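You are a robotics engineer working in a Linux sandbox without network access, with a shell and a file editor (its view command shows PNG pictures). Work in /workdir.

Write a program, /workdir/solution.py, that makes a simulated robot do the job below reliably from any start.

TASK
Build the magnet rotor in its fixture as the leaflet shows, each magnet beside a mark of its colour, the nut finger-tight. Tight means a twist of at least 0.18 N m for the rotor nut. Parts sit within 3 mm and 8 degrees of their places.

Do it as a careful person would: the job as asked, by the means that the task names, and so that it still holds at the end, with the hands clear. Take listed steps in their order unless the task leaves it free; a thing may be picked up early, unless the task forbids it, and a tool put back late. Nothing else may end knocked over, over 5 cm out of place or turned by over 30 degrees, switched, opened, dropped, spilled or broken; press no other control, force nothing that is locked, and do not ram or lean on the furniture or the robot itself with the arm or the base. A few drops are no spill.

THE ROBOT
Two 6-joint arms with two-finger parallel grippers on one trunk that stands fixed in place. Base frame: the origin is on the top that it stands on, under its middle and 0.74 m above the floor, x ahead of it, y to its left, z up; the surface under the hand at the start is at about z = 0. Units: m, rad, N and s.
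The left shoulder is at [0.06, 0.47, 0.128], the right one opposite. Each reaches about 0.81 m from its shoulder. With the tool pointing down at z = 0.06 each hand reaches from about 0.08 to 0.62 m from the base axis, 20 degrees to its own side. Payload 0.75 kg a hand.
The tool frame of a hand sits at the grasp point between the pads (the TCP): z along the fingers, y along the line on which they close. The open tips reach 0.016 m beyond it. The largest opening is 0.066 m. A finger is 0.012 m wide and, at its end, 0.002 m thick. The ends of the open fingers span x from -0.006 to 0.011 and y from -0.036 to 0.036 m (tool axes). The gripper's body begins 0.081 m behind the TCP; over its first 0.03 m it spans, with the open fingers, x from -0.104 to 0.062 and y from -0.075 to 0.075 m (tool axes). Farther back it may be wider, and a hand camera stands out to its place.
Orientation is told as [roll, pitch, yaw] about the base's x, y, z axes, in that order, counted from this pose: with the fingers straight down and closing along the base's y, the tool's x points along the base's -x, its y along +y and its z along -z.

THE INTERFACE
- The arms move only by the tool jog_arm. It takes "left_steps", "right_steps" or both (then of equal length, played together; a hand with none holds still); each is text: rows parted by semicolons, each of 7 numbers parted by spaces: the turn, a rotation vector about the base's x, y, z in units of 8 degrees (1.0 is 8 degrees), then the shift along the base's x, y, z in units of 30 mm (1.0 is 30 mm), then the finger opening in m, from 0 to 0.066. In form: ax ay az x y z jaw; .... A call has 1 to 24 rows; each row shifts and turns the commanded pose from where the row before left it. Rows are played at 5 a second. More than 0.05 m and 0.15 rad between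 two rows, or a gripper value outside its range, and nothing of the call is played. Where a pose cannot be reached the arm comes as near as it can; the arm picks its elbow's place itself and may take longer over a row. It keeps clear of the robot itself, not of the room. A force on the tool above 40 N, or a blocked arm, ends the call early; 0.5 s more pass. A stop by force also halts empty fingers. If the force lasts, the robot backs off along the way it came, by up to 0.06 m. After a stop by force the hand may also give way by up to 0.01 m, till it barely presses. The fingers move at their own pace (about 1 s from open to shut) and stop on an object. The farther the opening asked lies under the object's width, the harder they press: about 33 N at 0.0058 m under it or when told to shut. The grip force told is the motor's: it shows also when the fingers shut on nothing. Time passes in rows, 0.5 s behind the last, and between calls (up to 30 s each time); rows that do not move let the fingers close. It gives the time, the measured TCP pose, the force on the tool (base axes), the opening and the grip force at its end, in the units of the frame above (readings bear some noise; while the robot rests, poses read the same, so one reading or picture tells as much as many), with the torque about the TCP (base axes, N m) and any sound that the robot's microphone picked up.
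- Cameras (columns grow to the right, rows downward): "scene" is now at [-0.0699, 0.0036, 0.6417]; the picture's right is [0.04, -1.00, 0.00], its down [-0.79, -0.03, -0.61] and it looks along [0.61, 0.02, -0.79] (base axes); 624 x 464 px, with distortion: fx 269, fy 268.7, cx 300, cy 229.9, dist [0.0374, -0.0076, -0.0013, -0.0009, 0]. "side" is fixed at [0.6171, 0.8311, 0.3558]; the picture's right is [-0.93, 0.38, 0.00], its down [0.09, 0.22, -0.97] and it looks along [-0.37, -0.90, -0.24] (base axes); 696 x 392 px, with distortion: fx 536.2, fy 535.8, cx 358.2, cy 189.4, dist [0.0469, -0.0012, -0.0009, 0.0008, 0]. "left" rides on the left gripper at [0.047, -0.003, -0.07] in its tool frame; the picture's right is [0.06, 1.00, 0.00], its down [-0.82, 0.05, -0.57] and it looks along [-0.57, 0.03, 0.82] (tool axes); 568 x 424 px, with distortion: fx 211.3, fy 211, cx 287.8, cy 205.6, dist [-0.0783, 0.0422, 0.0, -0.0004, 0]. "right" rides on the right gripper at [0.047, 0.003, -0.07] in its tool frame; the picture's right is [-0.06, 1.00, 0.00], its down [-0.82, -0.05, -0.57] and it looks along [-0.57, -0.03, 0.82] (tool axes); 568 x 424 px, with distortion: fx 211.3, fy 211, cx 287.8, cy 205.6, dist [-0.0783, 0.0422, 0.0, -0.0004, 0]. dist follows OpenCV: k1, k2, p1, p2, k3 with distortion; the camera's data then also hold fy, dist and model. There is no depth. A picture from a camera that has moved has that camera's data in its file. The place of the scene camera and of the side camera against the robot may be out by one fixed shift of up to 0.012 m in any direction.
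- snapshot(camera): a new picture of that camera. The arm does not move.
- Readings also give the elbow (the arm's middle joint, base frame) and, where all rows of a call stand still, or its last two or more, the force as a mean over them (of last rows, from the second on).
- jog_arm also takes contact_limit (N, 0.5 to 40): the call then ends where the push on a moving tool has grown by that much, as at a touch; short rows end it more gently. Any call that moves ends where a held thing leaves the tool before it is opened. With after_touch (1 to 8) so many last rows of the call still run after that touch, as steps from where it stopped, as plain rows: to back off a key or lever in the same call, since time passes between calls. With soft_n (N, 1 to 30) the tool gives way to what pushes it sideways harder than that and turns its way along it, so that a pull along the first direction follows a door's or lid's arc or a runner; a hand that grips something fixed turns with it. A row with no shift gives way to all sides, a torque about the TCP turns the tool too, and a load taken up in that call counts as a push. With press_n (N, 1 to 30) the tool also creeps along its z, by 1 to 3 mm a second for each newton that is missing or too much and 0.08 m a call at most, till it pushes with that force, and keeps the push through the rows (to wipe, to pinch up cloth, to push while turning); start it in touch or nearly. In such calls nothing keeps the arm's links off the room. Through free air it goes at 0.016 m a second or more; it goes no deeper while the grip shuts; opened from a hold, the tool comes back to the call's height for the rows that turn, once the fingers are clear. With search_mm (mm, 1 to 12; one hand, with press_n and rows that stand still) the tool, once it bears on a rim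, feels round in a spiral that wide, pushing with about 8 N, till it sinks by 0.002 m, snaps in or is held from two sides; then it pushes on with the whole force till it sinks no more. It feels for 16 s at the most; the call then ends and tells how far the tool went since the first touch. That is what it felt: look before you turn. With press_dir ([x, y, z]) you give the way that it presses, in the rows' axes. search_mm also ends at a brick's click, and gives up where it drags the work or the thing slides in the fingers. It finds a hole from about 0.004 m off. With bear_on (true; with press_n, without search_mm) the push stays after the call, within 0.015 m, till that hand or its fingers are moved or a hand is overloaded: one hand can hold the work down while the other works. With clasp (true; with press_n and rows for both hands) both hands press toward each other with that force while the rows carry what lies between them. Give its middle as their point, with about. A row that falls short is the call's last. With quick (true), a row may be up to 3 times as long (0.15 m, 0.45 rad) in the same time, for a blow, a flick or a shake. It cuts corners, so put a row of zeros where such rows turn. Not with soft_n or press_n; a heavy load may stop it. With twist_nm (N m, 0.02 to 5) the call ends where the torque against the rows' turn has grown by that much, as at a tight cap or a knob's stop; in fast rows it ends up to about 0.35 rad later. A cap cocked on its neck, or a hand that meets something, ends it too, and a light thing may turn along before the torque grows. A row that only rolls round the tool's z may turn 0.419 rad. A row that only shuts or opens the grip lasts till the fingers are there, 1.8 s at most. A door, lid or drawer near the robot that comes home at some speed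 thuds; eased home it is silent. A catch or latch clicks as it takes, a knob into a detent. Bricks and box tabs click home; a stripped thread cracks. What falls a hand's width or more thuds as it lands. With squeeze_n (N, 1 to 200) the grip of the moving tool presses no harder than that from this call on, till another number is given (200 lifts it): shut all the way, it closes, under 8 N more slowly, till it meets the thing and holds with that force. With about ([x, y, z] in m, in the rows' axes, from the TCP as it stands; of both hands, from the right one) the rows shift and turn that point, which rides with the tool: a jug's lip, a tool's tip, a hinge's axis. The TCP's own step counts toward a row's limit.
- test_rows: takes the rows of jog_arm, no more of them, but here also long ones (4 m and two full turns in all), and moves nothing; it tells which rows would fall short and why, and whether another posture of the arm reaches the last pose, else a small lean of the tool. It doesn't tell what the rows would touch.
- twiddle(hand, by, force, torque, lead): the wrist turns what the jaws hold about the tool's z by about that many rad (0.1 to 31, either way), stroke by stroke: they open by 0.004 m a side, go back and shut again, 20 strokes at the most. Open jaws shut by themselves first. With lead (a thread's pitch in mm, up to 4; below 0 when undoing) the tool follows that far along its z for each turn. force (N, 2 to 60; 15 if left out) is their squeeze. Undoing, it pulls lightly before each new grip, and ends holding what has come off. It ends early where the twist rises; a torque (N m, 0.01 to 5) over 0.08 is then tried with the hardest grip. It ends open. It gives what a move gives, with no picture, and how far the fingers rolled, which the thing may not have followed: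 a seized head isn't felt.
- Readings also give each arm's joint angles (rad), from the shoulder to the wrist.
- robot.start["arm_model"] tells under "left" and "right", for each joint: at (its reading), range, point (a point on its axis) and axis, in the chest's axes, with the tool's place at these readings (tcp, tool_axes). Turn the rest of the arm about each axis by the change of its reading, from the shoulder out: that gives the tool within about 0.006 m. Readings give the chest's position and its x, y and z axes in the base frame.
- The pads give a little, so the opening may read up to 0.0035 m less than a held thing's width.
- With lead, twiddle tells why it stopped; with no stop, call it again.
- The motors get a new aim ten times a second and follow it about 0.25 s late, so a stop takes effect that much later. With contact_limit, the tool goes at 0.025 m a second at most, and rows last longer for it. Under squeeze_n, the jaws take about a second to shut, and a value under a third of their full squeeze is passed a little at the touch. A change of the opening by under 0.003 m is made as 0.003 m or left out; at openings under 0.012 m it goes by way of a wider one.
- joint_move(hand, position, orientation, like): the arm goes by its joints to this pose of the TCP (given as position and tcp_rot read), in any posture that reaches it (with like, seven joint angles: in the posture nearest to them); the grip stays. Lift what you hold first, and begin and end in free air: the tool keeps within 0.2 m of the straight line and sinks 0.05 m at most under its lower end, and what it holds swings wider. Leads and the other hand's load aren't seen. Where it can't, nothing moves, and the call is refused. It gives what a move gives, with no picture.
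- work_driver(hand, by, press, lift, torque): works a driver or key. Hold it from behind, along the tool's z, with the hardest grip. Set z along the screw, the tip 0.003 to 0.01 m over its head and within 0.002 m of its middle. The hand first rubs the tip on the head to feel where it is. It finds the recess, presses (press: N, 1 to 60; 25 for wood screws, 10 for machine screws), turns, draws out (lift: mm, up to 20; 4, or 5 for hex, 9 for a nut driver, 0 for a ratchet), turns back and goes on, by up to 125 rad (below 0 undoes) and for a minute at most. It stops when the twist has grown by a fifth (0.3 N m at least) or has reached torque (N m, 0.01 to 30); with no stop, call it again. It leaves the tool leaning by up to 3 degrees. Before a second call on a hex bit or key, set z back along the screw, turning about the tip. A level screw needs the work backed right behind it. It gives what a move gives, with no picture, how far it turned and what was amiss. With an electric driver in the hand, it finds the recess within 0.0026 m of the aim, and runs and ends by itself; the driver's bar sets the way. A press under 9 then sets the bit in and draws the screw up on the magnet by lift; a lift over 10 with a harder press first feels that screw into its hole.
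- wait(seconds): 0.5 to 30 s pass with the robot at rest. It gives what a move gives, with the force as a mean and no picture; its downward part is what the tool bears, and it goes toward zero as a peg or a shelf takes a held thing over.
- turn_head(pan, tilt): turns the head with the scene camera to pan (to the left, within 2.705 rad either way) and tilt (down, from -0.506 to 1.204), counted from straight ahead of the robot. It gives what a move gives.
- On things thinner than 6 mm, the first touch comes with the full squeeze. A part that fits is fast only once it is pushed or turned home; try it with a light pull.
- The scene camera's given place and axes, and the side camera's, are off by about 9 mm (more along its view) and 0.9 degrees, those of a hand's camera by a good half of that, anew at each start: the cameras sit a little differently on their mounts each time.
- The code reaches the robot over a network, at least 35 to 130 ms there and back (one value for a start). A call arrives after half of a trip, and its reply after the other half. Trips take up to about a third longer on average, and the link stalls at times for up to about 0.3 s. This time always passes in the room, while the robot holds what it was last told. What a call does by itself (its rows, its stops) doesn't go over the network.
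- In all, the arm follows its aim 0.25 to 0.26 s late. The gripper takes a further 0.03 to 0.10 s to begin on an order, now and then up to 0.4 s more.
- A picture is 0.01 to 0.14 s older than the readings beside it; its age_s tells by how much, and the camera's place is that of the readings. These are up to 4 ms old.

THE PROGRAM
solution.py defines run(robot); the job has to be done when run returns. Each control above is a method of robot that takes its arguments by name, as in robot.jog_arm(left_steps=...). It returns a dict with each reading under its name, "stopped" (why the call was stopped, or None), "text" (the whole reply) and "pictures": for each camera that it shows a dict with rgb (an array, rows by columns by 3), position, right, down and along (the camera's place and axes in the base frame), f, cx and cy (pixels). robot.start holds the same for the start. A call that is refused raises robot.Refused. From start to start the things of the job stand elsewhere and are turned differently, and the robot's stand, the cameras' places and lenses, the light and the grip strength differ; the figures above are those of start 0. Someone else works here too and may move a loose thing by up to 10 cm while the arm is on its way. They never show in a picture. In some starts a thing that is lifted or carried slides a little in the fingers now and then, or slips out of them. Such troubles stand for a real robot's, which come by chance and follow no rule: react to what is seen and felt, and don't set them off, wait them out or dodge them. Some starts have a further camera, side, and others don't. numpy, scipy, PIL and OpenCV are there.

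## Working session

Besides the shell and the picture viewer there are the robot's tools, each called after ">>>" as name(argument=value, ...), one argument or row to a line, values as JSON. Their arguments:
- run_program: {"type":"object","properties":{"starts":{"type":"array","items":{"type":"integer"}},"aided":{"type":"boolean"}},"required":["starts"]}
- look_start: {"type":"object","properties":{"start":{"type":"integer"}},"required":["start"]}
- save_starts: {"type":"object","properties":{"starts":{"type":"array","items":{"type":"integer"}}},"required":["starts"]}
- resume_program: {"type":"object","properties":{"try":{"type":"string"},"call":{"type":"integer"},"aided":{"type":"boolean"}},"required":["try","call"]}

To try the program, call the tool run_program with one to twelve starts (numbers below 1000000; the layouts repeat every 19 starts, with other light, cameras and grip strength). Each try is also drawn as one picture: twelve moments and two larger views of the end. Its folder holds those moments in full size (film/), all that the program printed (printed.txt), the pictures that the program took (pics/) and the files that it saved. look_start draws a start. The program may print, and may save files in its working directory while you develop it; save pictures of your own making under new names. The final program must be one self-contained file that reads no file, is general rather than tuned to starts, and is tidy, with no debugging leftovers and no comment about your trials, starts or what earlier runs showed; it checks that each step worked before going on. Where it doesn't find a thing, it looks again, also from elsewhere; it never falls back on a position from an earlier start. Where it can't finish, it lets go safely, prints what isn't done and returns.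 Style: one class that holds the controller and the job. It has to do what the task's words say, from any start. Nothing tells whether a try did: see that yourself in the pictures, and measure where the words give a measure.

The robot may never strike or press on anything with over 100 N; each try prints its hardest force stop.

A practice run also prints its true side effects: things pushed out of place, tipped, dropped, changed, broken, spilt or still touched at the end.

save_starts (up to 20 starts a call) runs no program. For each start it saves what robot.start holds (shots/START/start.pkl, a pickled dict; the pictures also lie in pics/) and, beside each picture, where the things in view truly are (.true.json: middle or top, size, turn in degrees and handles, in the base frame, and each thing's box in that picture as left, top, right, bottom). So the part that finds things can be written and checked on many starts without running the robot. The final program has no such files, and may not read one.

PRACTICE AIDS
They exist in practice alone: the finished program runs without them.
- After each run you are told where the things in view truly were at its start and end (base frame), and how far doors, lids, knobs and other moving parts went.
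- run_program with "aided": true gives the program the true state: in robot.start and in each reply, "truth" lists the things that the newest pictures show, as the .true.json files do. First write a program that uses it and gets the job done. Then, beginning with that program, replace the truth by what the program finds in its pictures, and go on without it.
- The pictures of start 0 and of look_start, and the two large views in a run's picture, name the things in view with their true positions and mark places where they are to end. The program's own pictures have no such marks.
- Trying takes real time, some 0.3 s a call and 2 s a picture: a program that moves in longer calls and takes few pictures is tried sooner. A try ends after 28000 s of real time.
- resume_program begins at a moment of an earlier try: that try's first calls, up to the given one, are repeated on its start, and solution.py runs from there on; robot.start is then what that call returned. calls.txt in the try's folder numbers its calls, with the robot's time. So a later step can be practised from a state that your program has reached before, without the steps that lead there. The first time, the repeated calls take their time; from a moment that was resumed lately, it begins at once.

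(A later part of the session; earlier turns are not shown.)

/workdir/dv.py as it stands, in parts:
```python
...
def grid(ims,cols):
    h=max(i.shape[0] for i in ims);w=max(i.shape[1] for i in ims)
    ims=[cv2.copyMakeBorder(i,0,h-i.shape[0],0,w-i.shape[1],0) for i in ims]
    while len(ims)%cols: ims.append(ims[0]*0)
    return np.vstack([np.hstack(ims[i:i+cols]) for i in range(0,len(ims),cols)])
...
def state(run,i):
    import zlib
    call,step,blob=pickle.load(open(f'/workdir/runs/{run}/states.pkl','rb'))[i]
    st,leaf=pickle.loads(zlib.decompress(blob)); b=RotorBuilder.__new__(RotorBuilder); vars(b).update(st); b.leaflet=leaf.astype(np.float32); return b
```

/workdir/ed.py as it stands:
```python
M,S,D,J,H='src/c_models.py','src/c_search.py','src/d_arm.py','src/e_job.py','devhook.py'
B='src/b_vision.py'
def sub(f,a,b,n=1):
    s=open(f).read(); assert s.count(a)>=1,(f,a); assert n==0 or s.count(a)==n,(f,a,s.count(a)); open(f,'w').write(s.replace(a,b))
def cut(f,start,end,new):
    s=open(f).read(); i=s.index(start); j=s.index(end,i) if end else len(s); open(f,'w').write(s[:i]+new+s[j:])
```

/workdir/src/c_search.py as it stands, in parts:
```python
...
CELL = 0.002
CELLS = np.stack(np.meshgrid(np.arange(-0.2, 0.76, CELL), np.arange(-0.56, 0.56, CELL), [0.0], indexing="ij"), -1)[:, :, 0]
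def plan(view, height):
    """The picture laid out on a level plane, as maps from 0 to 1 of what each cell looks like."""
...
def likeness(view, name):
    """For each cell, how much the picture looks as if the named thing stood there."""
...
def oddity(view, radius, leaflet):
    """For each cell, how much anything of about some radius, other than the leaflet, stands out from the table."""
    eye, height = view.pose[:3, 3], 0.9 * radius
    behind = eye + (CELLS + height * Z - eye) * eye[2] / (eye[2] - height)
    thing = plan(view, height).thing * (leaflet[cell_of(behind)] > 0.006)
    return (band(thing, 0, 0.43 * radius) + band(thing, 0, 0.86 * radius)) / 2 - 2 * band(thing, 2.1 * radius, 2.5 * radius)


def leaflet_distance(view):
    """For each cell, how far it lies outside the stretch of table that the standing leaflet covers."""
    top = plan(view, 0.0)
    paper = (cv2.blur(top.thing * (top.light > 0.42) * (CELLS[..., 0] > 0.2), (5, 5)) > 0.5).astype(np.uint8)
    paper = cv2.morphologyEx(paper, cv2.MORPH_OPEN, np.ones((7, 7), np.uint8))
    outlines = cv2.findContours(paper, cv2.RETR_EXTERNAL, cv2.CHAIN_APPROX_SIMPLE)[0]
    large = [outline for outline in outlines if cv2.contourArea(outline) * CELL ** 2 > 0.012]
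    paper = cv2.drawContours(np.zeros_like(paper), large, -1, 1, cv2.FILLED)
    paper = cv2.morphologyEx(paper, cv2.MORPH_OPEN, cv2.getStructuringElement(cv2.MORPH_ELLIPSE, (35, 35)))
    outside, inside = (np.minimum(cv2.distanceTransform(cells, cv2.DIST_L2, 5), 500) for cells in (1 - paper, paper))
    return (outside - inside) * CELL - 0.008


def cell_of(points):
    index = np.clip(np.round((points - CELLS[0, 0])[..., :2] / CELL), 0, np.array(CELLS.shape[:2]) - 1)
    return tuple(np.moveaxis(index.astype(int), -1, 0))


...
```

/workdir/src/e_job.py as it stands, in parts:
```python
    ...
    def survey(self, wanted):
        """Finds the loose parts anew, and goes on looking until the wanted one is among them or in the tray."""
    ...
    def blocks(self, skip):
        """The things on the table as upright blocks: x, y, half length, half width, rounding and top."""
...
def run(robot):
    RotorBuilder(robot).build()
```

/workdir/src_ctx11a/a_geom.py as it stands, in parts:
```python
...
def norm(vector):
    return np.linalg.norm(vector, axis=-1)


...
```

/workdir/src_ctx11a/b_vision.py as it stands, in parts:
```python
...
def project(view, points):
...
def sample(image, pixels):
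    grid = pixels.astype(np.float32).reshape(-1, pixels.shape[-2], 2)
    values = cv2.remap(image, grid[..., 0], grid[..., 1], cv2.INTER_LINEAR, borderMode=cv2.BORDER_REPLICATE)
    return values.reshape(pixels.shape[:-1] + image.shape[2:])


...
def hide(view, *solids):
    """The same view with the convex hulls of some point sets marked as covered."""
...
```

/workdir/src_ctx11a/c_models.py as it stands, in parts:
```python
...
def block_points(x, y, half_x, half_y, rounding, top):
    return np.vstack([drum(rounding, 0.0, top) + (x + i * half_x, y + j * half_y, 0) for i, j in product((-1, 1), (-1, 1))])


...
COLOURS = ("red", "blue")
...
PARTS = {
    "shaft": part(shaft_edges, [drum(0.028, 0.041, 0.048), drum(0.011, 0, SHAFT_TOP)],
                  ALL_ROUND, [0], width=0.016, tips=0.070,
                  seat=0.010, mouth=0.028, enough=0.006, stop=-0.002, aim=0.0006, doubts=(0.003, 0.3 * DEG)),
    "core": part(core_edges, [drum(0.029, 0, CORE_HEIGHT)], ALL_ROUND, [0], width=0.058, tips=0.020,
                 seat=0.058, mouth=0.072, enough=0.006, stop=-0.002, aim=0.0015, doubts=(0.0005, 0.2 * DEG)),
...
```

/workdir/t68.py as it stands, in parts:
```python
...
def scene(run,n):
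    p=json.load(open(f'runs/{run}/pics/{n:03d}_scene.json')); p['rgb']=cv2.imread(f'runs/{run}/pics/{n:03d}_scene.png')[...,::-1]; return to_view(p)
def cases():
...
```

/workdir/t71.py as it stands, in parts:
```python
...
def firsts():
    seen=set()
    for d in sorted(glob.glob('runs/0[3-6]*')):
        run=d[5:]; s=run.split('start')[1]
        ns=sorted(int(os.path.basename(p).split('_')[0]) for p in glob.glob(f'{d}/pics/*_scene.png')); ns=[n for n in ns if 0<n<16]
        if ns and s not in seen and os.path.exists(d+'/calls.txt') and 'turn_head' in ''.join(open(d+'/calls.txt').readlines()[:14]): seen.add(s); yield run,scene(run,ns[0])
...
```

```bash
cd /workdir && sed -n 258,510p src/e_job.py
```

```text
        """The best grip with which an arm can both take a part and mount it, as merit and pose, or None."""
        options, seat = [], self.seat_of(arm, name, slot)
        for merit, room, held in self.plan_grips(arm, name, where, skip=skip):
            key_in_view = name != "shaft" or held[0, 0] < -0.7
            mounting = room > 0.002 and key_in_view and self.plan_mounting(arm, name, held, seat)
            if mounting:
                options.append((merit + mounting[0], held))
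            if len(PARTS[name].turns) > 2:
                break
        return max(options, key=lambda option: option[0], default=None)

    def plan_pick(self, name, frame, slot, arms, skip=()):
        """The arm and the grip for a part at some pose, and whether that arm can go on to mount it."""
        wheres = [(arm, pose(self.shift(arm)) @ frame) for arm in arms]
        direct = [(plan, arm) for arm, where in wheres for plan in [self.plan_direct(arm, name, where, slot, skip)] if plan]
        if direct:
            (_, held), arm = max(direct, key=lambda option: option[0][0])
            return arm, held, True
        others = [(option, arm) for arm, where in wheres
                  for option in self.plan_grips(arm, name, where, LEANS, skip)[:1]]
        if not others:
            self.wrong.append((name, self.places.pop(name, frame[:3, 3])))
            raise Trouble(f"the {name} is out of reach")
        (_, _, held), arm = max(others, key=lambda option: option[0][0])
        return arm, held, False

    def plan_rescue(self, arm, name, ends):
        """How to take a lying part, of which any of some ends may become the top: whether that grip can stand it up,
        the part's pose, and the grip. None if there is no grip."""
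        options = []
        for where, grip in product(ends, FALLS[name].grips):
            held = fallen_grip(name, where, *grip)
            tools = [pose(height * Z) @ where @ inverse(held) for height in (0.003, 0.06, 0.11)]
            rating = self.comfort(arm, tools, grip_width(name, held) + 0.012, (name,))
            if rating and rating[0] > (0.004 if can_stand(held) else -0.005) and rating[1] > -0.07:
                options.append((rating[1] + can_stand(held) - 0.02 * norm(grip[2:]), can_stand(held), where, grip))
        return max(options, key=lambda option: option[0])[1:] if options else None

    def plan_spot(self, arm, slot):
        """A free spot for the held part, if possible one where an arm can take it to mount it, or to stand it up.

        Where there is none, the part goes back to where it was taken from."""
        name, now, rest = arm.load, self.tool(arm) @ arm.held, resting(arm.load, arm.held)
        middle, radius = self.places["fixture"], norm(apply(rest, np.vstack(PARTS[name].solids))[:, :2]).max()
        spots = [np.array([x, y, 0.0]) for x in np.arange(0.06, 0.46, 0.02) for y in np.arange(-0.36, 0.37, 0.02)]
        rooms = [self.clearance(arm, (spot + self.shift(arm))[None] + 0.003 * Z, (name,)) - radius for spot in spots]
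        users = (arm, self.nearest_arm()) if can_stand(arm.held) else (arm,)
        strains = [max(abs(norm((spot - user.chain.points[1])[:2]) - 0.37) - 0.12 for user in users) for spot in spots]
        order = np.argsort([-min(room, 0.05) + 0.1 * norm(spot - middle) + 0.5 * max(strain, 0)
                            for spot, room, strain in zip(spots, rooms, strains)])

        def handy(where):
            if not can_stand(arm.held):
                plan = self.plan_rescue(arm, name, [where])
                return plan and plan[0]
            return any(self.plan_direct(other, name, pose(self.shift(other) - self.shift(arm)) @ where, slot)
                       for other in self.arms)

        usable = []
        for spot in (spots[index] for index in order if rooms[index] > 0.015 and strains[index] < 0.06):
            for yaw in np.radians(sorted(range(-150, 181, 30), key=abs)):
                where = pose(spot + self.shift(arm)) @ turn((heading(now[:3, 0]) + yaw) * Z) @ rest
                tools = [pose(height * Z) @ where @ inverse(arm.held) for height in (0.0, CARRY)]
                rating = self.comfort(arm, tools, approach_opening(grip_width(name, arm.held)), (name,))
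                if rating and rating[0] > 0.008 and rating[1] > -0.05:
                    usable.append(where)
                    if handy(where):
                        return where
        return usable[0] if usable else arm.source

    def nearest_arm(self):
        return min(self.arms, key=lambda arm: norm(arm.chain.points[1] - self.places["fixture"]))

    # ------------------------------------------------------------ handling

    def find_key(self, arm, where):
        """Looks at the standing shaft from several sides. Returns its pose and whether its key showed."""
        tools = [tool_pose(where[:3, 3] + 0.095 * Z, yaw) for yaw in np.radians(np.arange(0, 360, 30))]
        tools = [tool for tool in tools if self.room(arm, [tool], OPEN, ("shaft",)) > 0.008]
        tools.sort(key=lambda tool: solve(arm.chain, tool)[5] * -np.sign(arm.joints[5] + 1e-9))
        self.settle(arm, pose(where[:3, 3] + 0.095 * Z, self.tool(arm)[:3, :3]), np.eye(4), 0.004, 0.02)
        sightings = []
        for tool in tools:
            self.glide(arm, pose(where[:3, 3] + 0.095 * Z, tool[:3, :3]))
            seen = self.sight(arm, shaft_edges, pose(where[:3, 3]), 10, level=where[2, 3], doubts=PARTS["shaft"].doubts)
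            if seen is None:
                raise Trouble("the shaft is no longer where it was")
            where = pose(seen[:3, 3])
            sightings.append((self.view, where @ swing(Z, seen[:3, 2])))
        angle, shown = key_turn(sightings)
        return where @ turn(angle * Z), shown

    def sight_part(self, arm, name, guess, level):
        """The pose of a part that stands on the table near a guess, turned as the part is, or None."""
        span = 40
        if name in COLOURS:
            view = self.look(arm)
            fits = [locate(view, PARTS[name].edges, guess @ turn(angle * Z), span) for angle in np.radians(range(0, 180, 20))]
            guess, span = fits[np.argmax([quality + 0.1 * (index == 0) for index, (_, quality) in enumerate(fits)])][0], 4
        if name == "core":
            view = self.look(arm)
            guess = slide(view, core_rims, guess, span)
            guess, span = fit(view, core_rims, guess, [0.015] * 3 + [0.03, 0.03, 1e-4], (6, 4, 2))[0], 4
            guess = guess @ turn(best_turn([(view, guess)], core_edges, 120 * DEG)[0] * Z)
        seen = self.sight_standing(arm, name, guess, span, level)
        if seen is not None and name == "core":
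            seen = max((seen @ turn(third * 120 * DEG * Z) for third in range(3)),
                       key=lambda frame: support(self.view, frame, keyway_edges))
        return seen

    def sight_standing(self, arm, name, guess, span, level):
        """A loose part's pose near a guess, or None. At a known level it is made upright and moved along the line
        of sight to that level."""
        item, magnet = PARTS[name], name in COLOURS
        model = partial(item.edges, covered=POCKET) if magnet and level else item.edges
        least = 0.58 if name == "shaft" else 0.5  # a lying shaft shows much of a standing one's outline
        seen = self.sight(arm, model, guess, span, level=None if magnet else level, least=least, doubts=item.doubts)
        if seen is None or (magnet and not shows_magnet(self.view, seen, name)):
            return None
        if name == "nut":
            seen = seen @ turn(hexagon_turn(self.view, seen) * Z)
        if level is None:
            return seen
        top = apply(seen, (COLLAR_TOP if name == "shaft" else item.height) * Z)
        ray, rise = top - self.view.pose[:3, 3], top[2] - seen[2, 3]
        if name not in ("core", "shaft"):
            top = top + ray * (level + rise - top[2]) / ray[2]
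        return pose(top - rise * Z) @ turn(heading((guess if name in ("shaft", "ring") else seen)[:3, 0]) * Z)

    def level_under(self, arm, name, where):
        """The height at which a loose part stands, or None where a fall may have left it propped on something."""
        room = self.clearance(arm, at_height(where, 0.003)[None, :3, 3], (name,)) - PARTS[name].radius
        return None if self.mishaps and room < 0.012 and name in ("core", "ring", "nut") else 0.0

    def pick_loose(self, name, slot):
        """Takes a part from the table, or only stands it up. Returns the arm if that can mount the part."""
        for _ in range(3):
            place, yaw = self.places[name], self.yaws.get(name, 0.0)
            arm, held, _ = self.plan_pick(name, pose(place) @ turn(yaw * Z), slot, self.arms)
            self.take_turn(arm)
            guess = pose(place + self.shift(arm)) @ turn(yaw * Z)
            arm.jaw, level = OPEN, self.level_under(arm, name, guess)
            self.wrong.append((name, self.places.pop(name)))  # until it shows there
            self.travel(arm, self.vantage(arm, guess @ inverse(held)))
            where, fallen = self.sight_part(arm, name, guess, level), None
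            if name in COLOURS or (name in FALLS and where is None and self.mishaps):
                fallen = find_fallen(self.view, name, guess[:3, 3])
            if where is None and name == "nut" and self.mishaps:
                self.topple_nut(arm, guess[:3, 3])
            if where is None and fallen is None:
                raise Trouble(f"the {name} is not where it seemed to be")
            self.wrong.pop()
            if fallen is not None:
                self.rescue(arm, name, fallen, slot)
                return None
            self.remember(arm, name, where)
            if norm(self.places[name] - place) < 0.025 and (slot is None or abs(wrap(self.yaws[name] - yaw, np.pi)) < 0.3):
                break
        where, sure = self.find_key(arm, where) if name == "shaft" else (where, True)
        _, held, direct = self.plan_pick(name, pose(-self.shift(arm)) @ where, slot, [arm])
        inverted = name == "core" and self.mishaps and not shows_marks(self.view, where)
        tipping = self.plan_grips(arm, name, where, [FALLS[name].lean]) if inverted else []
        held = tipping[0][2] if tipping else held
        del self.places[name]
        where = self.close_in(arm, name, where, held, level)
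        if where is None:
            raise Trouble(f"the {name} is no longer where it was")
        self.grasp(arm, name, where, held)
        self.lift(arm)
        if tipping:  # it is laid on its side, and stood up from there
            arm.held = end_for_end(name, arm.held)
        return arm if direct and sure and not inverted else None

    def pick_magnet(self, colour, slot):
        """Takes the next magnet of a colour from the tray. Returns the arm if that can mount the magnet."""
        pockets = self.pockets[colour]
        arm, held, direct = self.plan_pick(colour, pose(self.places["tray"] + pockets[0]), slot, self.arms, ("tray",))
        self.take_turn(arm)
        tray = pose(self.places["tray"] + self.shift(arm))
        arm.jaw = OPEN
        self.travel(arm, self.vantage(arm, tray @ pose(pockets[0]) @ inverse(held)))
        tray = self.sight(arm, tray_edges, tray, 30, doubts=(0.002, 0.7 * DEG))
        if tray is None:
            raise Trouble("the magnet tray does not show")
        self.places["tray"] = tray[:3, 3] * [1, 1, 0] - self.shift(arm)
        where = self.close_in(arm, colour, at_height(upright(tray) @ pose(pockets[0]), TRAY_TOP), held, TRAY_TOP)
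        if where is not None:
            self.grasp(arm, colour, where, held)
            self.lift(arm)
            self.rise(arm, CARRY + 0.045)  # from lower down it might drop back in
        pockets.pop(0)
        if where is None:
            raise Trouble(f"a pocket for the {colour} magnets is empty")
        return arm if direct else None

    def rescue(self, arm, name, where, slot):
        """Stands a fallen part up again. Where it lies badly for that, it is first laid down elsewhere."""
        either_end = name != "shaft"
        for _ in range(4):
            plan = self.plan_rescue(arm, name, [where] + [end_for_end(name, where)] * either_end)
            if plan is None:
                break
            raising, where, grip = plan
            held = fallen_grip(name, where, *grip)
            arm.jaw = min(grip_width(name, held) + 0.012, OPEN)
            self.travel(arm, self.hover(arm, where @ inverse(held)))
            for above in (0.06, 0.04):
                self.settle(arm, pose(above * Z) @ where, held, pace=0.02)
                self.view = self.look(arm)
                where, quality = refind_fallen(self.view, name, where)
                if quality < 0.4:
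                    raise Trouble(f"the fallen {name} is no longer where it was")
                held = fallen_grip(name, where, *grip)
            if name == "core" and raising and not shows_marks(self.view, where):
                where, either_end = end_for_end(name, where), False
                continue
            if name in COLOURS:  # the fingers may meet the table sooner than the picture says
                self.sink(arm, where, held, 0.012, 0.004)
                where = pose(self.sink(arm, where, held)[2] * Z) @ where
            self.grasp(arm, name, where, held)
            self.lift(arm)
            if name in COLOURS and raising:  # one that has toppled again is set down at another slant
                arm.held = arm.held @ turn(3 * DEG * wrap(self.raisings, 3) * X)
                self.raisings += 1
            where = self.put_down(arm, slot)
            if raising:
                return
        self.wrong.append((name, where[:3, 3] * [1, 1, 0] - self.shift(arm)))
        raise Trouble(f"the fallen {name} cannot be stood up")

    def topple_nut(self, arm, near):
        """Where something small shows near a place, it may be the nut standing on a flat. The shut fingers sweep
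        over it, higher than a lying nut."""
        view = hide(self.view, *(block_points(*block) + self.shift(arm) for block in self.blocks(["nut"])))
        for place, _ in peaks(oddity(view, PARTS["nut"].radius, self.leaflet) * (norm(CELLS - near) < 0.025), 1, 0.4):
            top = pose(place + 0.015 * Z)
            sweeps = [[top @ inverse(held) @ pose(y * Y) for y in (-0.025, 0.012)]
                      for _, _, held in self.plan_grips(arm, "nut", top, LEANS)]
            sweeps = [ends for ends in sweeps if self.room(arm, ends, 0.0, ("nut",)) > 0.002][:5]
            if sweeps:
                (start, end), arm.jaw = sweeps[self.mishaps % len(sweeps)], 0.0
                self.travel(arm, self.hover(arm, start))
                self.settle(arm, pose(0.025 * Z) @ start, np.eye(4), pace=0.02)
                if self.sink(arm, start, np.eye(4), step=0.004)[2] < 0.002:
                    self.glide(arm, end, pace=0.003)
                self.wrong.pop()

    def remember(self, arm, name, where):
        self.places[name], self.yaws[name] = where[:3, 3] * [1, 1, 0] - self.shift(arm), heading(where[:3, 0])

    def close_in(self, arm, name, where, held, level):
        """Brings the open fingers just over a standing part by sight. Returns its pose, or None if it is gone."""
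        item = PARTS[name]
```

```bash
cd /workdir && cat t68.py; cat t71.py; cat dv.py
```

```text
from dv import *
import re,json,os,ast
FIX=[(.21,-.1),(.16,.05),(.11,0),(.21,.1),(.31,-.05),(.21,-.05),(.31,0),(.21,.05),(.36,.05),(.31,0),(.21,-.05),(.26,-.05),(.31,.05),(.21,0),(.26,.1),(.11,.05),(.26,-.1),(.16,-.05),(.31,0)]
def scene(run,n):
    p=json.load(open(f'runs/{run}/pics/{n:03d}_scene.json')); p['rgb']=cv2.imread(f'runs/{run}/pics/{n:03d}_scene.png')[...,::-1]; return to_view(p)
def cases():
    out=[]
    for f in sorted(glob.glob('runs/*/log.txt')):
        L=open(f).read().split('\n'); run=f.split('/')[1]
        for i,l in enumerate(L):
            if 'TRUTH dropped' in l:
                name=L[i-1].split()[1] if 'DROP' in L[i-1] else [x for x in L[:i] if 'DROP' in x][-1].split()[1]
                T=ast.literal_eval(l.split('dropped ')[1]); T=[t for t in T if not(t[0][2]==26 and t[2]==0)]
                idx=int(re.search(r'\[(\d+)\]',next(x for x in L[i:] if x.startswith(('=====','-----')))).group(1))
                call=pickle.load(open(f'runs/{run}/states.pkl','rb'))[idx][0]
                pics=sorted(int(os.path.basename(p).split('_')[0]) for p in glob.glob(f'runs/{run}/pics/*.png')); pics=[n for n in pics if n]
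                C=[c.split() for c in open(f'runs/{run}/calls.txt')]; snaps=[k for k,c in enumerate(C) if c[3]=='snapshot']; assert len(snaps)==len(pics),(run,len(snaps),len(pics))
                ns=[n for k,n in zip(snaps,pics) if k>=call and C[k-1][3]=='turn_head']
                if T and ns: out.append((run,idx,name,ns[0],T[0]))
    return out
def truth_in_scene(b,run,T):
    return np.array(T[0][:2])/1e3+b.places['fixture'][:2]-FIX[int(run.split('start')[1])%19]
def evaluate(verbose=True):
    good=0;C=cases()
    for run,idx,name,n,T in C:
        b=state(run,idx); b.places.pop(name,None); v=scene(run,n); t=truth_in_scene(b,run,T)
        P=b.prospects(v,name,True); d=[norm(p[:2]-t) for p,_ in P]; ok=bool(d) and d[0]<.035; good+=ok
        if verbose or not ok: print('ok ' if ok else 'BAD',run,name,T,' '.join(f'{np.round(p[:2]*1e3).astype(int)}{s:.2f}'+'*'*int(x<.035)+f'({x*1e3:.0f})'*int(x<.035) for (p,s),x in zip(P,d)))
    print(good,len(C))
if __name__=='__main__': evaluate(len(__import__('sys').argv)>1)
from t68 import *
def mask(view,k,mode):
    top=plan(view,0.)
    paper=(cv2.blur(top.thing*(top.light>0.42)*(CELLS[...,0]>0.2),(5,5))>0.5).astype(np.uint8)
    if k: paper=cv2.morphologyEx(paper,cv2.MORPH_OPEN,np.ones((k,k),np.uint8))
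    outlines=cv2.findContours(paper,cv2.RETR_EXTERNAL,cv2.CHAIN_APPROX_SIMPLE)[0]
    large=[o for o in outlines if cv2.contourArea(o)*CELL**2>0.012]
    paper=cv2.drawContours(np.zeros_like(paper),large,-1,1,cv2.FILLED)
    if mode: paper|=(top.thing>.5)&(band(paper.astype(np.float32),0,.05)>mode)
    return cv2.morphologyEx(paper,cv2.MORPH_OPEN,cv2.getStructuringElement(cv2.MORPH_ELLIPSE,(35,35)))
def firsts():
    seen=set()
    for d in sorted(glob.glob('runs/0[3-6]*')):
        run=d[5:]; s=run.split('start')[1]
        ns=sorted(int(os.path.basename(p).split('_')[0]) for p in glob.glob(f'{d}/pics/*_scene.png')); ns=[n for n in ns if 0<n<16]
        if ns and s not in seen and os.path.exists(d+'/calls.txt') and 'turn_head' in ''.join(open(d+'/calls.txt').readlines()[:14]): seen.add(s); yield run,scene(run,ns[0])
if __name__=='__main__':
    R=[]
    for run,v in firsts():
        a,b=mask(v,7,0),mask(v,0,0); near=(CELLS[...,0]<.6)&(np.abs(CELLS[...,1])<.45)
        thing=plan(v,0.).thing>.5
        R.append((((b>a)&near).sum(),((b>a)&near&~thing).sum(),run,v,a,b))
    print(len(R),[(r[0],r[1]) for r in sorted(R,key=lambda r:-r[0])[:60]])
    ims=[]
    for r in sorted(R,key=lambda r:-r[0])[:24:2]:
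        rgb=np.ascontiguousarray(sample(r[3].image,project(r[3],CELLS))[...,::-1].astype(np.uint8))
        for m,c in ((r[5],(255,0,255)),(r[4],(255,0,0))): cv2.drawContours(rgb,cv2.findContours(m,cv2.RETR_LIST,cv2.CHAIN_APPROX_SIMPLE)[0],-1,c,2)
        ims.append(cv2.resize(rgb[::-1,::-1][:380],None,fx=.7,fy=.7,interpolation=cv2.INTER_AREA))
    cv2.imwrite('v/a.png',grid(ims,4))
# dev helpers on top of the program's sources
import glob,pickle
exec(compile(''.join(open(_f).read() for _f in sorted(glob.glob('/workdir/src/[a-z]_*.py'))),'src','exec'))
np.set_printoptions(suppress=True,linewidth=200)
def load(run): return pickle.load(open(f'/workdir/runs/{run}/log.pkl','rb'))
def fmt(M): v=gap(np.eye(4),M); return f'{np.round(v[:3]*1e3,2)} {np.round(v[3:]/DEG,2)}'
def grid(ims,cols):
    h=max(i.shape[0] for i in ims);w=max(i.shape[1] for i in ims)
    ims=[cv2.copyMakeBorder(i,0,h-i.shape[0],0,w-i.shape[1],0) for i in ims]
    while len(ims)%cols: ims.append(ims[0]*0)
    return np.vstack([np.hstack(ims[i:i+cols]) for i in range(0,len(ims),cols)])
def show(view,items,S=3,pad=8,size=None,txt=None):
    """items: list of (frame, model)"""
    im=cv2.resize(view.image[...,::-1].clip(0,255).astype(np.uint8),None,fx=S,fy=S,interpolation=cv2.INTER_CUBIC); U=[]
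    for k,(fr,model) in enumerate(items):
        E=model(apply(inverse(fr),view.pose[:3,3])); u=project(view,apply(fr,E[:,:3])); ok=in_sight(view,u); U.append(u[ok] if ok.any() else u)
        for p in u[ok]: cv2.circle(im,tuple(np.round(((p+.5)*S-.5)*16).astype(int)),14,[(255,0,255),(255,255,0),(0,255,255)][k%3],-1,cv2.LINE_AA,4)
    if pad is not None:
        U=np.vstack(U); lo=(np.clip(U.min(0)-pad,0,400)*S).astype(int); hi=(np.maximum(U.max(0)+pad,lo/S+20)*S).astype(int); im=im[lo[1]:hi[1],lo[0]:hi[0]]
    if size: im=cv2.resize(im,None,fx=size/max(im.shape[:2]),fy=size/max(im.shape[:2]),interpolation=cv2.INTER_AREA)
    im=np.ascontiguousarray(im)
    if txt: cv2.putText(im,txt,(2,13),0,.45,(255,255,255),1)
    return im
def bundle(views,model,par,free,reaches=(3,2,1.5,1.5),doubt=None):
    """views: [view,frame]; model(par,eye)"""
    n0=len(free)
    for reach in reaches:
        obs=[]
        for v,fr in views:
            eye=apply(inverse(fr),v.pose[:3,3]); obs.append((eye,*trace(v,fr,model(par,eye),reach)))
        def f(j,xp,xv):
            p=dict(par); p.update({k:par[k]+xp[i] for i,k in enumerate(free)}); eye,q,n,ok,_=obs[j]
            return ((project(views[j][0],apply(views[j][1]@twist(xv),model(p,eye)[ok,:3]))-q[ok])*n[ok]).sum(1)
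        x=np.zeros(n0+6*len(views)); Js=[]
        for j in range(len(views)):
            r=f(j,x[:n0],np.zeros(6)); Js.append((r,np.array([(f(j,u[:n0]*1e-6,u[n0:]*1e-6)-r)/1e-6 for u in np.eye(n0+6)]).T,np.r_[np.arange(n0),n0+6*j+np.arange(6)]))
        for it in range(8):
            H=np.diag(np.r_[np.full(n0,1e3),np.tile(np.array(doubt if doubt is not None else [1]*6,float)**-2,len(views))]); g=H@x; R=[]
            for r,J,ix in Js:
                r=r+J@x[ix]; w=1/(1+(r/(reach/4))**2); H[np.ix_(ix,ix)]+=J.T@(J*w[:,None]); g[ix]+=J.T@(w*r); R.append(r)
            x-=np.linalg.solve(H,g)
        for i,k in enumerate(free): par[k]+=x[i]
        for j,v in enumerate(views): v[1]=v[1]@twist(x[n0+6*j:][:6])
    print('med',np.median(np.abs(np.concatenate(R))).round(3),{k:round(float(par[k])*1e3,2) for k in par})
def rectify(view,frame,half,res):
    g=[np.arange(-h,h+res/2,res) for h in half]; A,B=np.meshgrid(-g[0],-g[1],indexing='ij')
    return np.ascontiguousarray(sample(view.image,project(view,apply(frame,np.stack([A,B,0*A],-1))))[...,::-1].clip(0,255).astype(np.uint8))
def plot(series,title='',size=(420,230)):
    w,h=size; im=np.full((h,w,3),255,np.uint8); S=[np.asarray(s,float) for s in series]
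    lo=min(s.min() for s in S); hi=max(s.max() for s in S)+1e-9
    st=10**np.floor(np.log10((hi-lo)/2)); st*=[1,2,5][int((hi-lo)/st>6)+int((hi-lo)/st>12)]
    Yp=lambda v:(h-8-(v-lo)/(hi-lo)*(h-24))
    for g in np.arange(np.ceil(lo/st)*st,hi,st): cv2.line(im,(0,int(Yp(g))),(w,int(Yp(g))),(220,220,220)); cv2.putText(im,f'{g:.3g}',(0,int(Yp(g))),0,.35,(0,0,0))
    for s,c in zip(S,[(0,0,0),(0,0,255),(255,0,0),(0,160,0)]):
        p=np.c_[30+np.arange(len(s))*(w-34)/max(len(s)-1,1),Yp(s)].astype(np.int32); cv2.polylines(im,[p],False,c)
        for q in p: cv2.circle(im,tuple(q),2,c,-1)
    cv2.putText(im,title,(40,12),0,.45,(0,0,0)); return im
def raw_views(run):
    import os
    d=glob.glob(f'/workdir/runs/{run}'+'*'*(run[-1]!='/'))[0]
    if os.path.exists(d+'/views.pkl'): yield from pickle.load(open(d+'/views.pkl','rb'))
    elif os.path.exists(d+'/views.pk2'):
        with open(d+'/views.pk2','rb') as f:
            while f.peek(1): yield pickle.load(f)
def mkview(d):
    v=SimpleNamespace(**d); v.image=balanced(v.image); v.light=v.image**GAMMA; return v
class Lazy(list):
    def __getitem__(s,i):
        t,d,fr=list.__getitem__(s,i); return t,mkview(d),fr
    def __iter__(s): return (s[i] for i in range(len(s)))
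def views(run): return Lazy(raw_views(run))
def state(run,i):
    import zlib
    call,step,blob=pickle.load(open(f'/workdir/runs/{run}/states.pkl','rb'))[i]
    st,leaf=pickle.loads(zlib.decompress(blob)); b=RotorBuilder.__new__(RotorBuilder); vars(b).update(st); b.leaflet=leaf.astype(np.float32); return b
```

```bash
cd /workdir && python - <<'E'
from ed import *
sub(S,"    paper = cv2.morphologyEx(paper, cv2.MORPH_OPEN, np.ones((7, 7), np.uint8))\n","")
t=open('t68.py').read()
t=t.replace("b=state(run,idx); b.places.pop(name,None); v=scene(run,n);","b=state(run,idx); b.leaflet=fresh_leaflet(run,b.leaflet); b.places.pop(name,None); v=scene(run,n);")
t=t.replace("def truth_in_scene","""def fresh_leaflet(run,old):
    s=run.split('start')[1]
    for d in sorted(glob.glob(f'runs/*_start{s}'),key=lambda d:d[5:]!=run):
        ns=sorted(int(os.path.basename(p).split('_')[0]) for p in glob.glob(f'{d}/pics/*_scene.png')); ns=[n for n in ns if 0<n<16]
        if ns and os.path.exists(d+'/calls.txt') and 'turn_head' in ''.join(open(d+'/calls.txt').readlines()[:14]): return leaflet_distance(scene(d[5:],ns[0]))
    return old
def truth_in_scene""")
open('t68.py','w').write(t)
E
python t68.py 1
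```

```text
ok  049_start77 shaft ([175, 164, 60], -155.0, 0) [168 168]0.76*(4) [260  96]0.65 [194 184]0.65*(29)
ok  049_start77 core ([99, 187, 24], 175.0, 8) [ 90 192]0.64*(6)
BAD 049_start78 shaft ([259, 17, 25], 34.0, 103) [230 -16]0.52 [258  26]0.47*(21) [ 78 148]0.36
ok  049_start78 core ([221, 260, 20], -6.0, 0) [218 246]0.94*(5) [242 264]0.46*(25)
ok  049_start78 red ([190, -72, 9], -88.0, 90) [190 -80]0.78*(4)
ok  049_start78 blue ([-84, -191, 3], -152.0, 90) [ -96 -198]1.00*(15) [ -68 -186]0.67*(22)
ok  049_start78 ring ([194, -50, 5], -31.0, 0) [194 -60]0.95*(3) [170 -42]0.39*(33) [170 -78]0.37*(31)
ok  049_start78 nut ([165, -162, 6], -179.0, 180) [ 164 -172]1.05*(4) [58 48]0.36 [ 60 120]0.36
BAD 049_start81 shaft ([290, -297, 23], -118.0, 107) [160 260]0.67 [ 286 -312]0.56*(11) [174 106]0.48
ok  049_start81 core ([85, 190, 29], -118.0, 90) [ 90 188]0.61*(9)
ok  049_start81 red ([115, -132, 9], -90.0, 90) [ 104 -128]0.72*(11)
ok  049_start81 blue ([234, -200, 5], 174.0, 90) [ 212 -200]1.00*(18)
ok  049_start81 ring ([173, 284, 5], 106.0, 0) [172 278]0.99*(4) [154 254]0.52*(30) [214 116]0.44
ok  049_start81 nut ([276, -103, 6], 129.0, 180) [ 266 -104]0.67*(7) [154  76]0.36 [ 114 -190]0.35
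BAD 049_start82 shaft ([420, 318, 23], -117.0, 107) [336 380]0.70 [448 322]0.53*(22) [414 326]0.34*(20)
BAD 054_start120 shaft ([490, 40, 23], 154.0, 107) [344 382]0.70 [498  50]0.56*(12) [502  80]0.38
BAD 054_start121 shaft ([456, 283, 23], -13.0, 107) [300 -52]0.70 [336 196]0.36
BAD 054_start122 shaft ([431, 168, 60], 166.0, 0) [130 140]0.72 [434 168]0.70*(5) [464 176]0.66*(27)
ok  054_start122 core ([530, 291, 20], -60.0, 0) [532 290]0.98*(6) [562 292]0.54*(24) [546 318]0.44*(30)
ok  054_start122 red ([228, -50, 3], 116.0, 90) [212 -42]1.00*(26) [230 -66]0.51*(15)
BAD 054_start122 blue ([346, -59, 9], -87.0, 90) 
ok  054_start122 ring ([137, 156, 5], 30.0, 0) [140 154]0.93*(5) [116 136]0.50*(34) [380 232]0.47
ok  054_start122 nut ([347, -26, 12], -40.0, 90) [356 -20]0.52*(8)
BAD 054_start123 shaft ([237, 0, 33], 61.0, 63) [240 262]0.69 [228  -4]0.56*(19)
ok  054_start123 core ([401, 205, 20], 15.0, 0) [410 208]0.77*(3) [428 232]0.46*(32) [268  34]0.35
ok  054_start123 red ([173, -99, 3], -58.0, 90) [ 156 -102]1.00*(27) [184 -90]0.79*(9)
ok  054_start123 blue ([390, -154, 3], 6.0, 90) [ 372 -160]1.00*(29) [ 396 -142]0.75*(13)
ok  054_start124 shaft ([329, -201, 30], 44.0, 114) [ 308 -186]0.77*(22) [178 228]0.69 [ 332 -204]0.64*(9)
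ok  054_start124 core ([61, -153, 20], 180.0, 0) [  56 -146]1.01*(4) [  74 -170]0.40*(26)
ok  054_start124 red ([112, -149, 9], -85.0, 90) [ 104 -140]0.84*(8)
ok  054_start124 blue ([141, -182, 20], -83.0, 180) [ 134 -176]0.97*(5)
ok  054_start124 ring ([193, 240, 5], 26.0, 0) [192 244]0.99*(1) [168 226]0.55*(29) [196 214]0.38*(30)
BAD 054_start125 shaft ([361, 105, 60], -106.0, 0) [228  44]0.70 [396 112]0.69*(18) [388  -8]0.45
ok  054_start125 red ([21, -200, 9], -84.0, 90) [  26 -200]0.86*(13)
ok  054_start125 blue ([344, -211, 3], -149.0, 90) [ 338 -210]1.00*(24) [ 368 -206]0.39*(8)
ok  054_start125 ring ([223, 31, 12], -15.0, 164) [242  30]0.79*(1) [212  34]0.52*(29) [286 128]0.43
ok  054_start125 nut ([388, -246, 6], 126.0, 0) [ 408 -250]0.85*(4) [220  10]0.38 [ 330 -114]0.34
ok  060_start126 shaft ([366, 126, 60], 58.0, 0) [360 132]0.76*(4) [110 148]0.73 [390 140]0.65*(28)
ok  060_start126 core ([140, 351, 20], -149.0, 0) [130 350]0.88*(9) [258  18]0.34
ok  060_start126 red ([300, -77, 9], -85.0, 90) [280 -72]0.83*(18)
ok  060_start126 blue ([319, -83, 9], -88.0, 90) [304 -78]0.60*(13)
ok  060_start126 ring ([176, 113, 5], 128.0, 0) [170 116]0.96*(4) [146  98]0.49*(34) [314 236]0.47
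ok  060_start126 nut ([407, 19, 6], 61.0, 180) [404  22]1.08*(1) [252 186]0.36 [248  -8]0.35
BAD 060_start127 shaft ([91, -180, 23], 160.0, 107) [218 226]0.68 [  80 -160]0.54*(12) [144  94]0.49
ok  060_start127 core ([31, 330, 29], 104.0, 90) [ 28 324]0.38*(17)
ok  060_start128 shaft ([411, 434, 23], 151.0, 107) [406 444]0.70*(4) [314 126]0.59 [382 426]0.49*(34)
ok  060_start128 core ([20, 226, 20], 101.0, 0) [ 16 236]1.10*(3) [ 34 260]0.43*(27) [  4 264]0.40*(30)
ok  060_start128 red ([163, -30, 9], -87.0, 90) [158 -14]0.58*(5)
ok  060_start128 blue ([137, 2, 3], 68.0, 90) [122   6]1.00*(15)
ok  060_start128 ring ([341, 117, 5], -150.0, 0) [332 130]0.59*(7) [264 302]0.44
BAD 060_start129 shaft ([243, 195, 23], 109.0, 107) [246 314]0.69 [238 192]0.68*(8) [208 184]0.44
ok  060_start129 core ([194, 196, 20], -44.0, 0) [196 190]1.00*(0) [226 192]0.48*(30) [208 218]0.43*(30)
ok  060_start129 red ([57, -63, 3], -93.0, 90) [ 50 -78]1.00*(13) [ 52 -48]0.68*(22)
ok  060_start129 blue ([157, -58, 9], -88.0, 90) [158 -62]0.58*(2)
ok  060_start129 ring ([218, 268, 5], -167.0, 0) [222 260]0.95*(3) [198 242]0.56*(30) [226 230]0.39*(33)
BAD 060_start130 shaft ([135, 108, 23], -89.0, 107) [300 160]0.65 [158 110]0.48*(13) [362  18]0.33
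ok  060_start130 core ([335, -4, 20], -29.0, 0) [340  -4]0.87*(5) [370  -4]0.45*(25) [222 -60]0.33
ok  060_start130 red ([261, -248, 9], -113.0, 90) [ 244 -234]1.00*(30) [ 274 -240]0.79*(9)
ok  060_start130 blue ([205, -204, 3], 167.0, 90) [ 196 -202]1.00*(19) [ 208 -174]0.35*(31)
ok  060_start130 ring ([313, 170, 5], -34.0, 0) [320 170]0.96*(3) [292 158]0.55*(33) [274  70]0.40
ok  060_start130 nut ([247, -213, 12], -10.0, 90) [ 252 -208]0.41*(7) [ 178 -234]0.35 [212 -40]0.35
BAD 060_start131 shaft ([243, 82, 23], -46.0, 107) [ 62 110]0.66 [250  84]0.48*(16) [232  60]0.37*(15)
49 62
```

```bash
cd /workdir && cat > t72.py <<'E'
from t68 import *
good=0;C=cases()
for run,idx,name,n,T in C:
    b=state(run,idx); b.leaflet=fresh_leaflet(run,b.leaflet); b.places.pop(name,None); v=scene(run,n); t=truth_in_scene(b,run,T)
    b.overviews=lambda: iter([v]); b.mishaps=max(b.mishaps,1)
    try: b.survey(name)
    except Trouble: pass
    p=b.places.get(name); ok=p is not None and norm(p[:2]-t)<.035; good+=ok
    if not ok: print('BAD',run,name,T,None if p is None else np.round(p*1e3), {k:np.round(q[:2]*1e3) for k,q in b.places.items()})
print(good,len(C))
E
python t72.py
```

```text
BAD 049_start82 shaft ([420, 318, 23], -117.0, 107) [336. 380.   0.] {'fixture': array([318.,  -6.]), 'tray': array([ 282., -220.]), 'stand': array([308., 174.]), 'shaft': array([336., 380.]), 'core': array([430., -36.]), 'ring': array([364., 404.]), 'nut': array([ 494., -242.])}
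BAD 054_start120 shaft ([490, 40, 23], 154.0, 107) [344. 382.   0.] {'fixture': array([324.,   0.]), 'tray': array([ 288., -220.]), 'stand': array([316., 178.]), 'shaft': array([344., 382.]), 'core': array([436., -34.]), 'ring': array([372., 408.]), 'nut': array([ 500., -244.])}
BAD 054_start121 shaft ([456, 283, 23], -13.0, 107) [300. -52.   0.] {'fixture': array([198.,  60.]), 'tray': array([ 168., -156.]), 'stand': array([178., 232.]), 'shaft': array([300., -52.]), 'core': array([342., 198.]), 'ring': array([198., 244.]), 'nut': array([ 260., -218.])}
BAD 054_start122 blue ([346, -59, 9], -87.0, 90) None {'fixture': array([368.,  48.]), 'tray': array([ 335., -166.]), 'stand': array([358., 220.]), 'ring': array([144., 148.]), 'nut': array([ 420., -178.])}
58 62
```

```bash
cd /workdir && cat > t73.py <<'E'
from t68 import *
ims=[]
for run,idx,name,n,T in cases():
    if (run,name) not in [('054_start121','shaft'),('054_start122','blue'),('049_start82','shaft')]: continue
    b=state(run,idx); b.leaflet=fresh_leaflet(run,b.leaflet); b.places.pop(name,None); v=scene(run,n); t=truth_in_scene(b,run,T)
    rgb=np.ascontiguousarray(sample(v.image,project(v,CELLS+.015*Z))[...,::-1].astype(np.uint8))
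    cv2.drawContours(rgb,cv2.findContours((b.leaflet<0).astype(np.uint8),cv2.RETR_LIST,cv2.CHAIN_APPROX_SIMPLE)[0],-1,(255,0,255),1)
    c=cell_of(np.r_[t,0]); cv2.circle(rgb,(int(c[1]),int(c[0])),12,(0,255,0),1)
    hv=hide(v,*(block_points(*k) for k in b.blocks([name])))
    maps=[likeness(v,name),likeness(hv,name)]+([oddity(hv,PARTS[name].radius,b.leaflet)] if name not in COLOURS else [])
    near=norm(CELLS-np.r_[t,0])<.035
    print(run,name,[round(float((m*near).max()),2) for m in maps],[round(float((m*near*(b.leaflet>0)).max()),2) for m in maps],b.leaflet[c],t-b.places['fixture'][:2])
    ims.append(cv2.resize(rgb[max(c[0]-90,0):c[0]+90,max(c[1]-90,0):c[1]+90][::-1,::-1],None,fx=2.5,fy=2.5))
cv2.imwrite('v/a.png',grid(ims,3))
E
python t73.py
```

```text
049_start82 shaft [0.22, 0.22, 0.76] [0.22, 0.22, 0.76] 0.116725594 [0.11  0.318]
054_start121 shaft [0.3, 0.3, 0.34] [0.3, 0.3, 0.34] 0.0039999997 [0.246 0.233]
054_start122 blue [0.19, 0.19] [0.19, 0.19] 0.035544194 [-0.014 -0.109]
```

View /workdir/v/a.png

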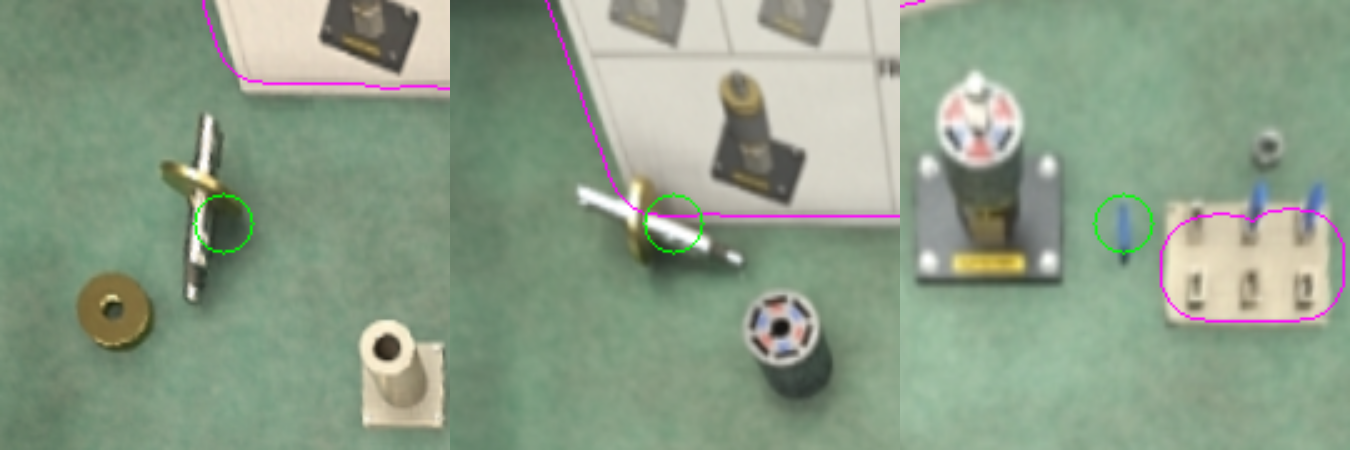

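```bash
cd /workdir && cat > t74.py <<'E'
from t71 import *
R=[]
for run,v in firsts():
    top=plan(v,0.); row=[]
    for k in (0,7):
        paper=(cv2.blur(top.thing*(top.light>0.42)*(CELLS[...,0]>0.2),(5,5))>0.5).astype(np.uint8)
        if k: paper=cv2.morphologyEx(paper,cv2.MORPH_OPEN,np.ones((k,k),np.uint8))
        O=sorted(cv2.findContours(paper,cv2.RETR_EXTERNAL,cv2.CHAIN_APPROX_SIMPLE)[0],key=cv2.contourArea)[::-1]
        row.append([(round(cv2.contourArea(o)*CELL**2,4),tuple(np.round(CELLS[int(o[:,0,1].mean()),int(o[:,0,0].mean())][:2],2).tolist())) for o in O[:4] if cv2.contourArea(o)*CELL**2>.009])
    R.append((run,row))
for run,row in sorted(R,key=lambda r:r[1][0][0][0])[:8]: print(run,row[0])
print()
for run,row in sorted(R,key=lambda r:-(r[1][0]+[(0,)])[1][0])[:14]: print(run,row[0][1:],row[1][1:])
E
python t74.py
```

```text
037_start46 [(0.08, (0.61, 0.0)), (0.012, (0.36, -0.19))]
046_start94 [(0.0861, (0.65, -0.23)), (0.0114, (0.3, -0.25)), (0.0108, (0.32, -0.01))]
054_start122 [(0.0863, (0.61, 0.03)), (0.0121, (0.35, -0.16)), (0.0103, (0.38, 0.03))]
030_start8 [(0.0874, (0.61, 0.06)), (0.0125, (0.35, -0.15))]
043_start65 [(0.0887, (0.6, 0.03)), (0.0122, (0.35, -0.18))]
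030_start18 [(0.0892, (0.68, -0.15)), (0.0109, (0.32, 0.01)), (0.0104, (0.29, -0.21))]
035_start37 [(0.094, (0.67, -0.21)), (0.0112, (0.32, 0.0)), (0.0103, (0.28, -0.23))]
045_start84 [(0.0962, (0.6, 0.06)), (0.0115, (0.33, -0.15))]

054_start125 [(0.0196, (0.27, 0.04)), (0.0102, (0.26, -0.28))] [(0.0146, (0.27, -0.01)), (0.0095, (0.26, -0.27))]
060_start128 [(0.0178, (0.57, -0.53)), (0.0101, (0.28, 0.13))] [(0.0177, (0.53, -0.53)), (0.0096, (0.27, 0.12))]
053_start114 [(0.0141, (0.73, 0.32))] [(0.014, (0.73, 0.31))]
039_start43 [(0.0129, (0.73, 0.35))] [(0.0122, (0.72, 0.37))]
043_start66 [(0.0126, (0.32, -0.21))] [(0.0117, (0.31, -0.21))]
030_start8 [(0.0125, (0.35, -0.15))] [(0.0116, (0.34, -0.15))]
054_start123 [(0.0124, (0.3, -0.23))] [(0.0114, (0.29, -0.22))]
043_start65 [(0.0122, (0.35, -0.18))] [(0.0113, (0.34, -0.18))]
054_start120 [(0.0122, (0.3, -0.23))] [(0.0117, (0.3, -0.23))]
045_start87 [(0.0121, (0.73, 0.36))] [(0.012, (0.73, 0.37))]
054_start122 [(0.0121, (0.35, -0.16)), (0.0103, (0.38, 0.03))] [(0.0113, (0.34, -0.18)), (0.0102, (0.37, 0.04))]
060_start126 [(0.0121, (0.29, -0.17)), (0.0108, (0.32, 0.06))] [(0.011, (0.29, -0.17)), (0.0108, (0.31, 0.06))]
037_start46 [(0.012, (0.36, -0.19))] [(0.011, (0.35, -0.19))]
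045_start80 [(0.012, (0.32, -0.31))] [(0.0118, (0.31, -0.3))]
```

```bash
cd /workdir && python - <<'E'
from ed import *
sub(S,"CELL ** 2 > 0.012]","CELL ** 2 > 0.04]")
E
cat > t75.py <<'E'
from t71 import *
R=[]
for run,v in firsts():
    try: b=state(run,1)
    except Exception as e: print(run,'no state',type(e).__name__); continue
    L=leaflet_distance(v)
    d={k:(round(float(L[cell_of(p)]),3),round(float(b.leaflet[cell_of(p)]),3)) for k,p in b.places.items()}
    k=min(d,key=lambda k:d[k][0]); near=(CELLS[...,0]<.6)&(np.abs(CELLS[...,1])<.45)
    R.append((d[k],k,run,int(((L<0)&(b.leaflet>0)&near).sum()),int(((L>0)&(b.leaflet<0)&near).sum()),round(CELLS[L<0][:,0].min(),3)))
for r in sorted(R)[:12]: print(r)
print()
for r in sorted(R,key=lambda r:-r[4])[:6]: print(r)
print(len(R))
E
python t75.py
```

```text
((0.04, 0.038), 'ring', '054_start125', 70, 79, np.float64(0.522))
((0.04, 0.042), 'ring', '032_start30', 27, 0, np.float64(0.516))
((0.06, 0.06), 'nut', '044_start69', 0, 0, np.float64(0.442))
((0.064, 0.064), 'nut', '035_start31', 46, 0, np.float64(0.462))
((0.064, 0.064), 'nut', '046_start88', 0, 0, np.float64(0.456))
((0.066, 0.066), 'nut', '030_start12', 0, 4, np.float64(0.478))
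((0.066, 0.066), 'nut', '060_start126', 0, 0, np.float64(0.464))
((0.068, 0.068), 'nut', '046_start98', 0, 0, np.float64(0.406))
((0.074, 0.074), 'nut', '045_start79', 0, 0, np.float64(0.414))
((0.074, 0.074), 'nut', '045_start87', 0, 0, np.float64(0.484))
((0.075, 0.075), 'nut', '037_start41', 0, 0, np.float64(0.444))
((0.075, 0.076), 'nut', '045_start81', 3055, 0, np.float64(0.33))

((0.04, 0.038), 'ring', '054_start125', 70, 79, np.float64(0.522))
((0.094, 0.094), 'nut', '032_start29', 4, 20, np.float64(0.334))
((0.094, 0.094), 'ring', '032_start23', 0, 11, np.float64(0.52))
((0.223, 0.223), 'tray', '032_start19', 20, 9, np.float64(0.388))
((0.112, 0.112), 'core', '032_start26', 0, 7, np.float64(0.474))
((0.066, 0.066), 'nut', '030_start12', 0, 4, np.float64(0.478))
96
```

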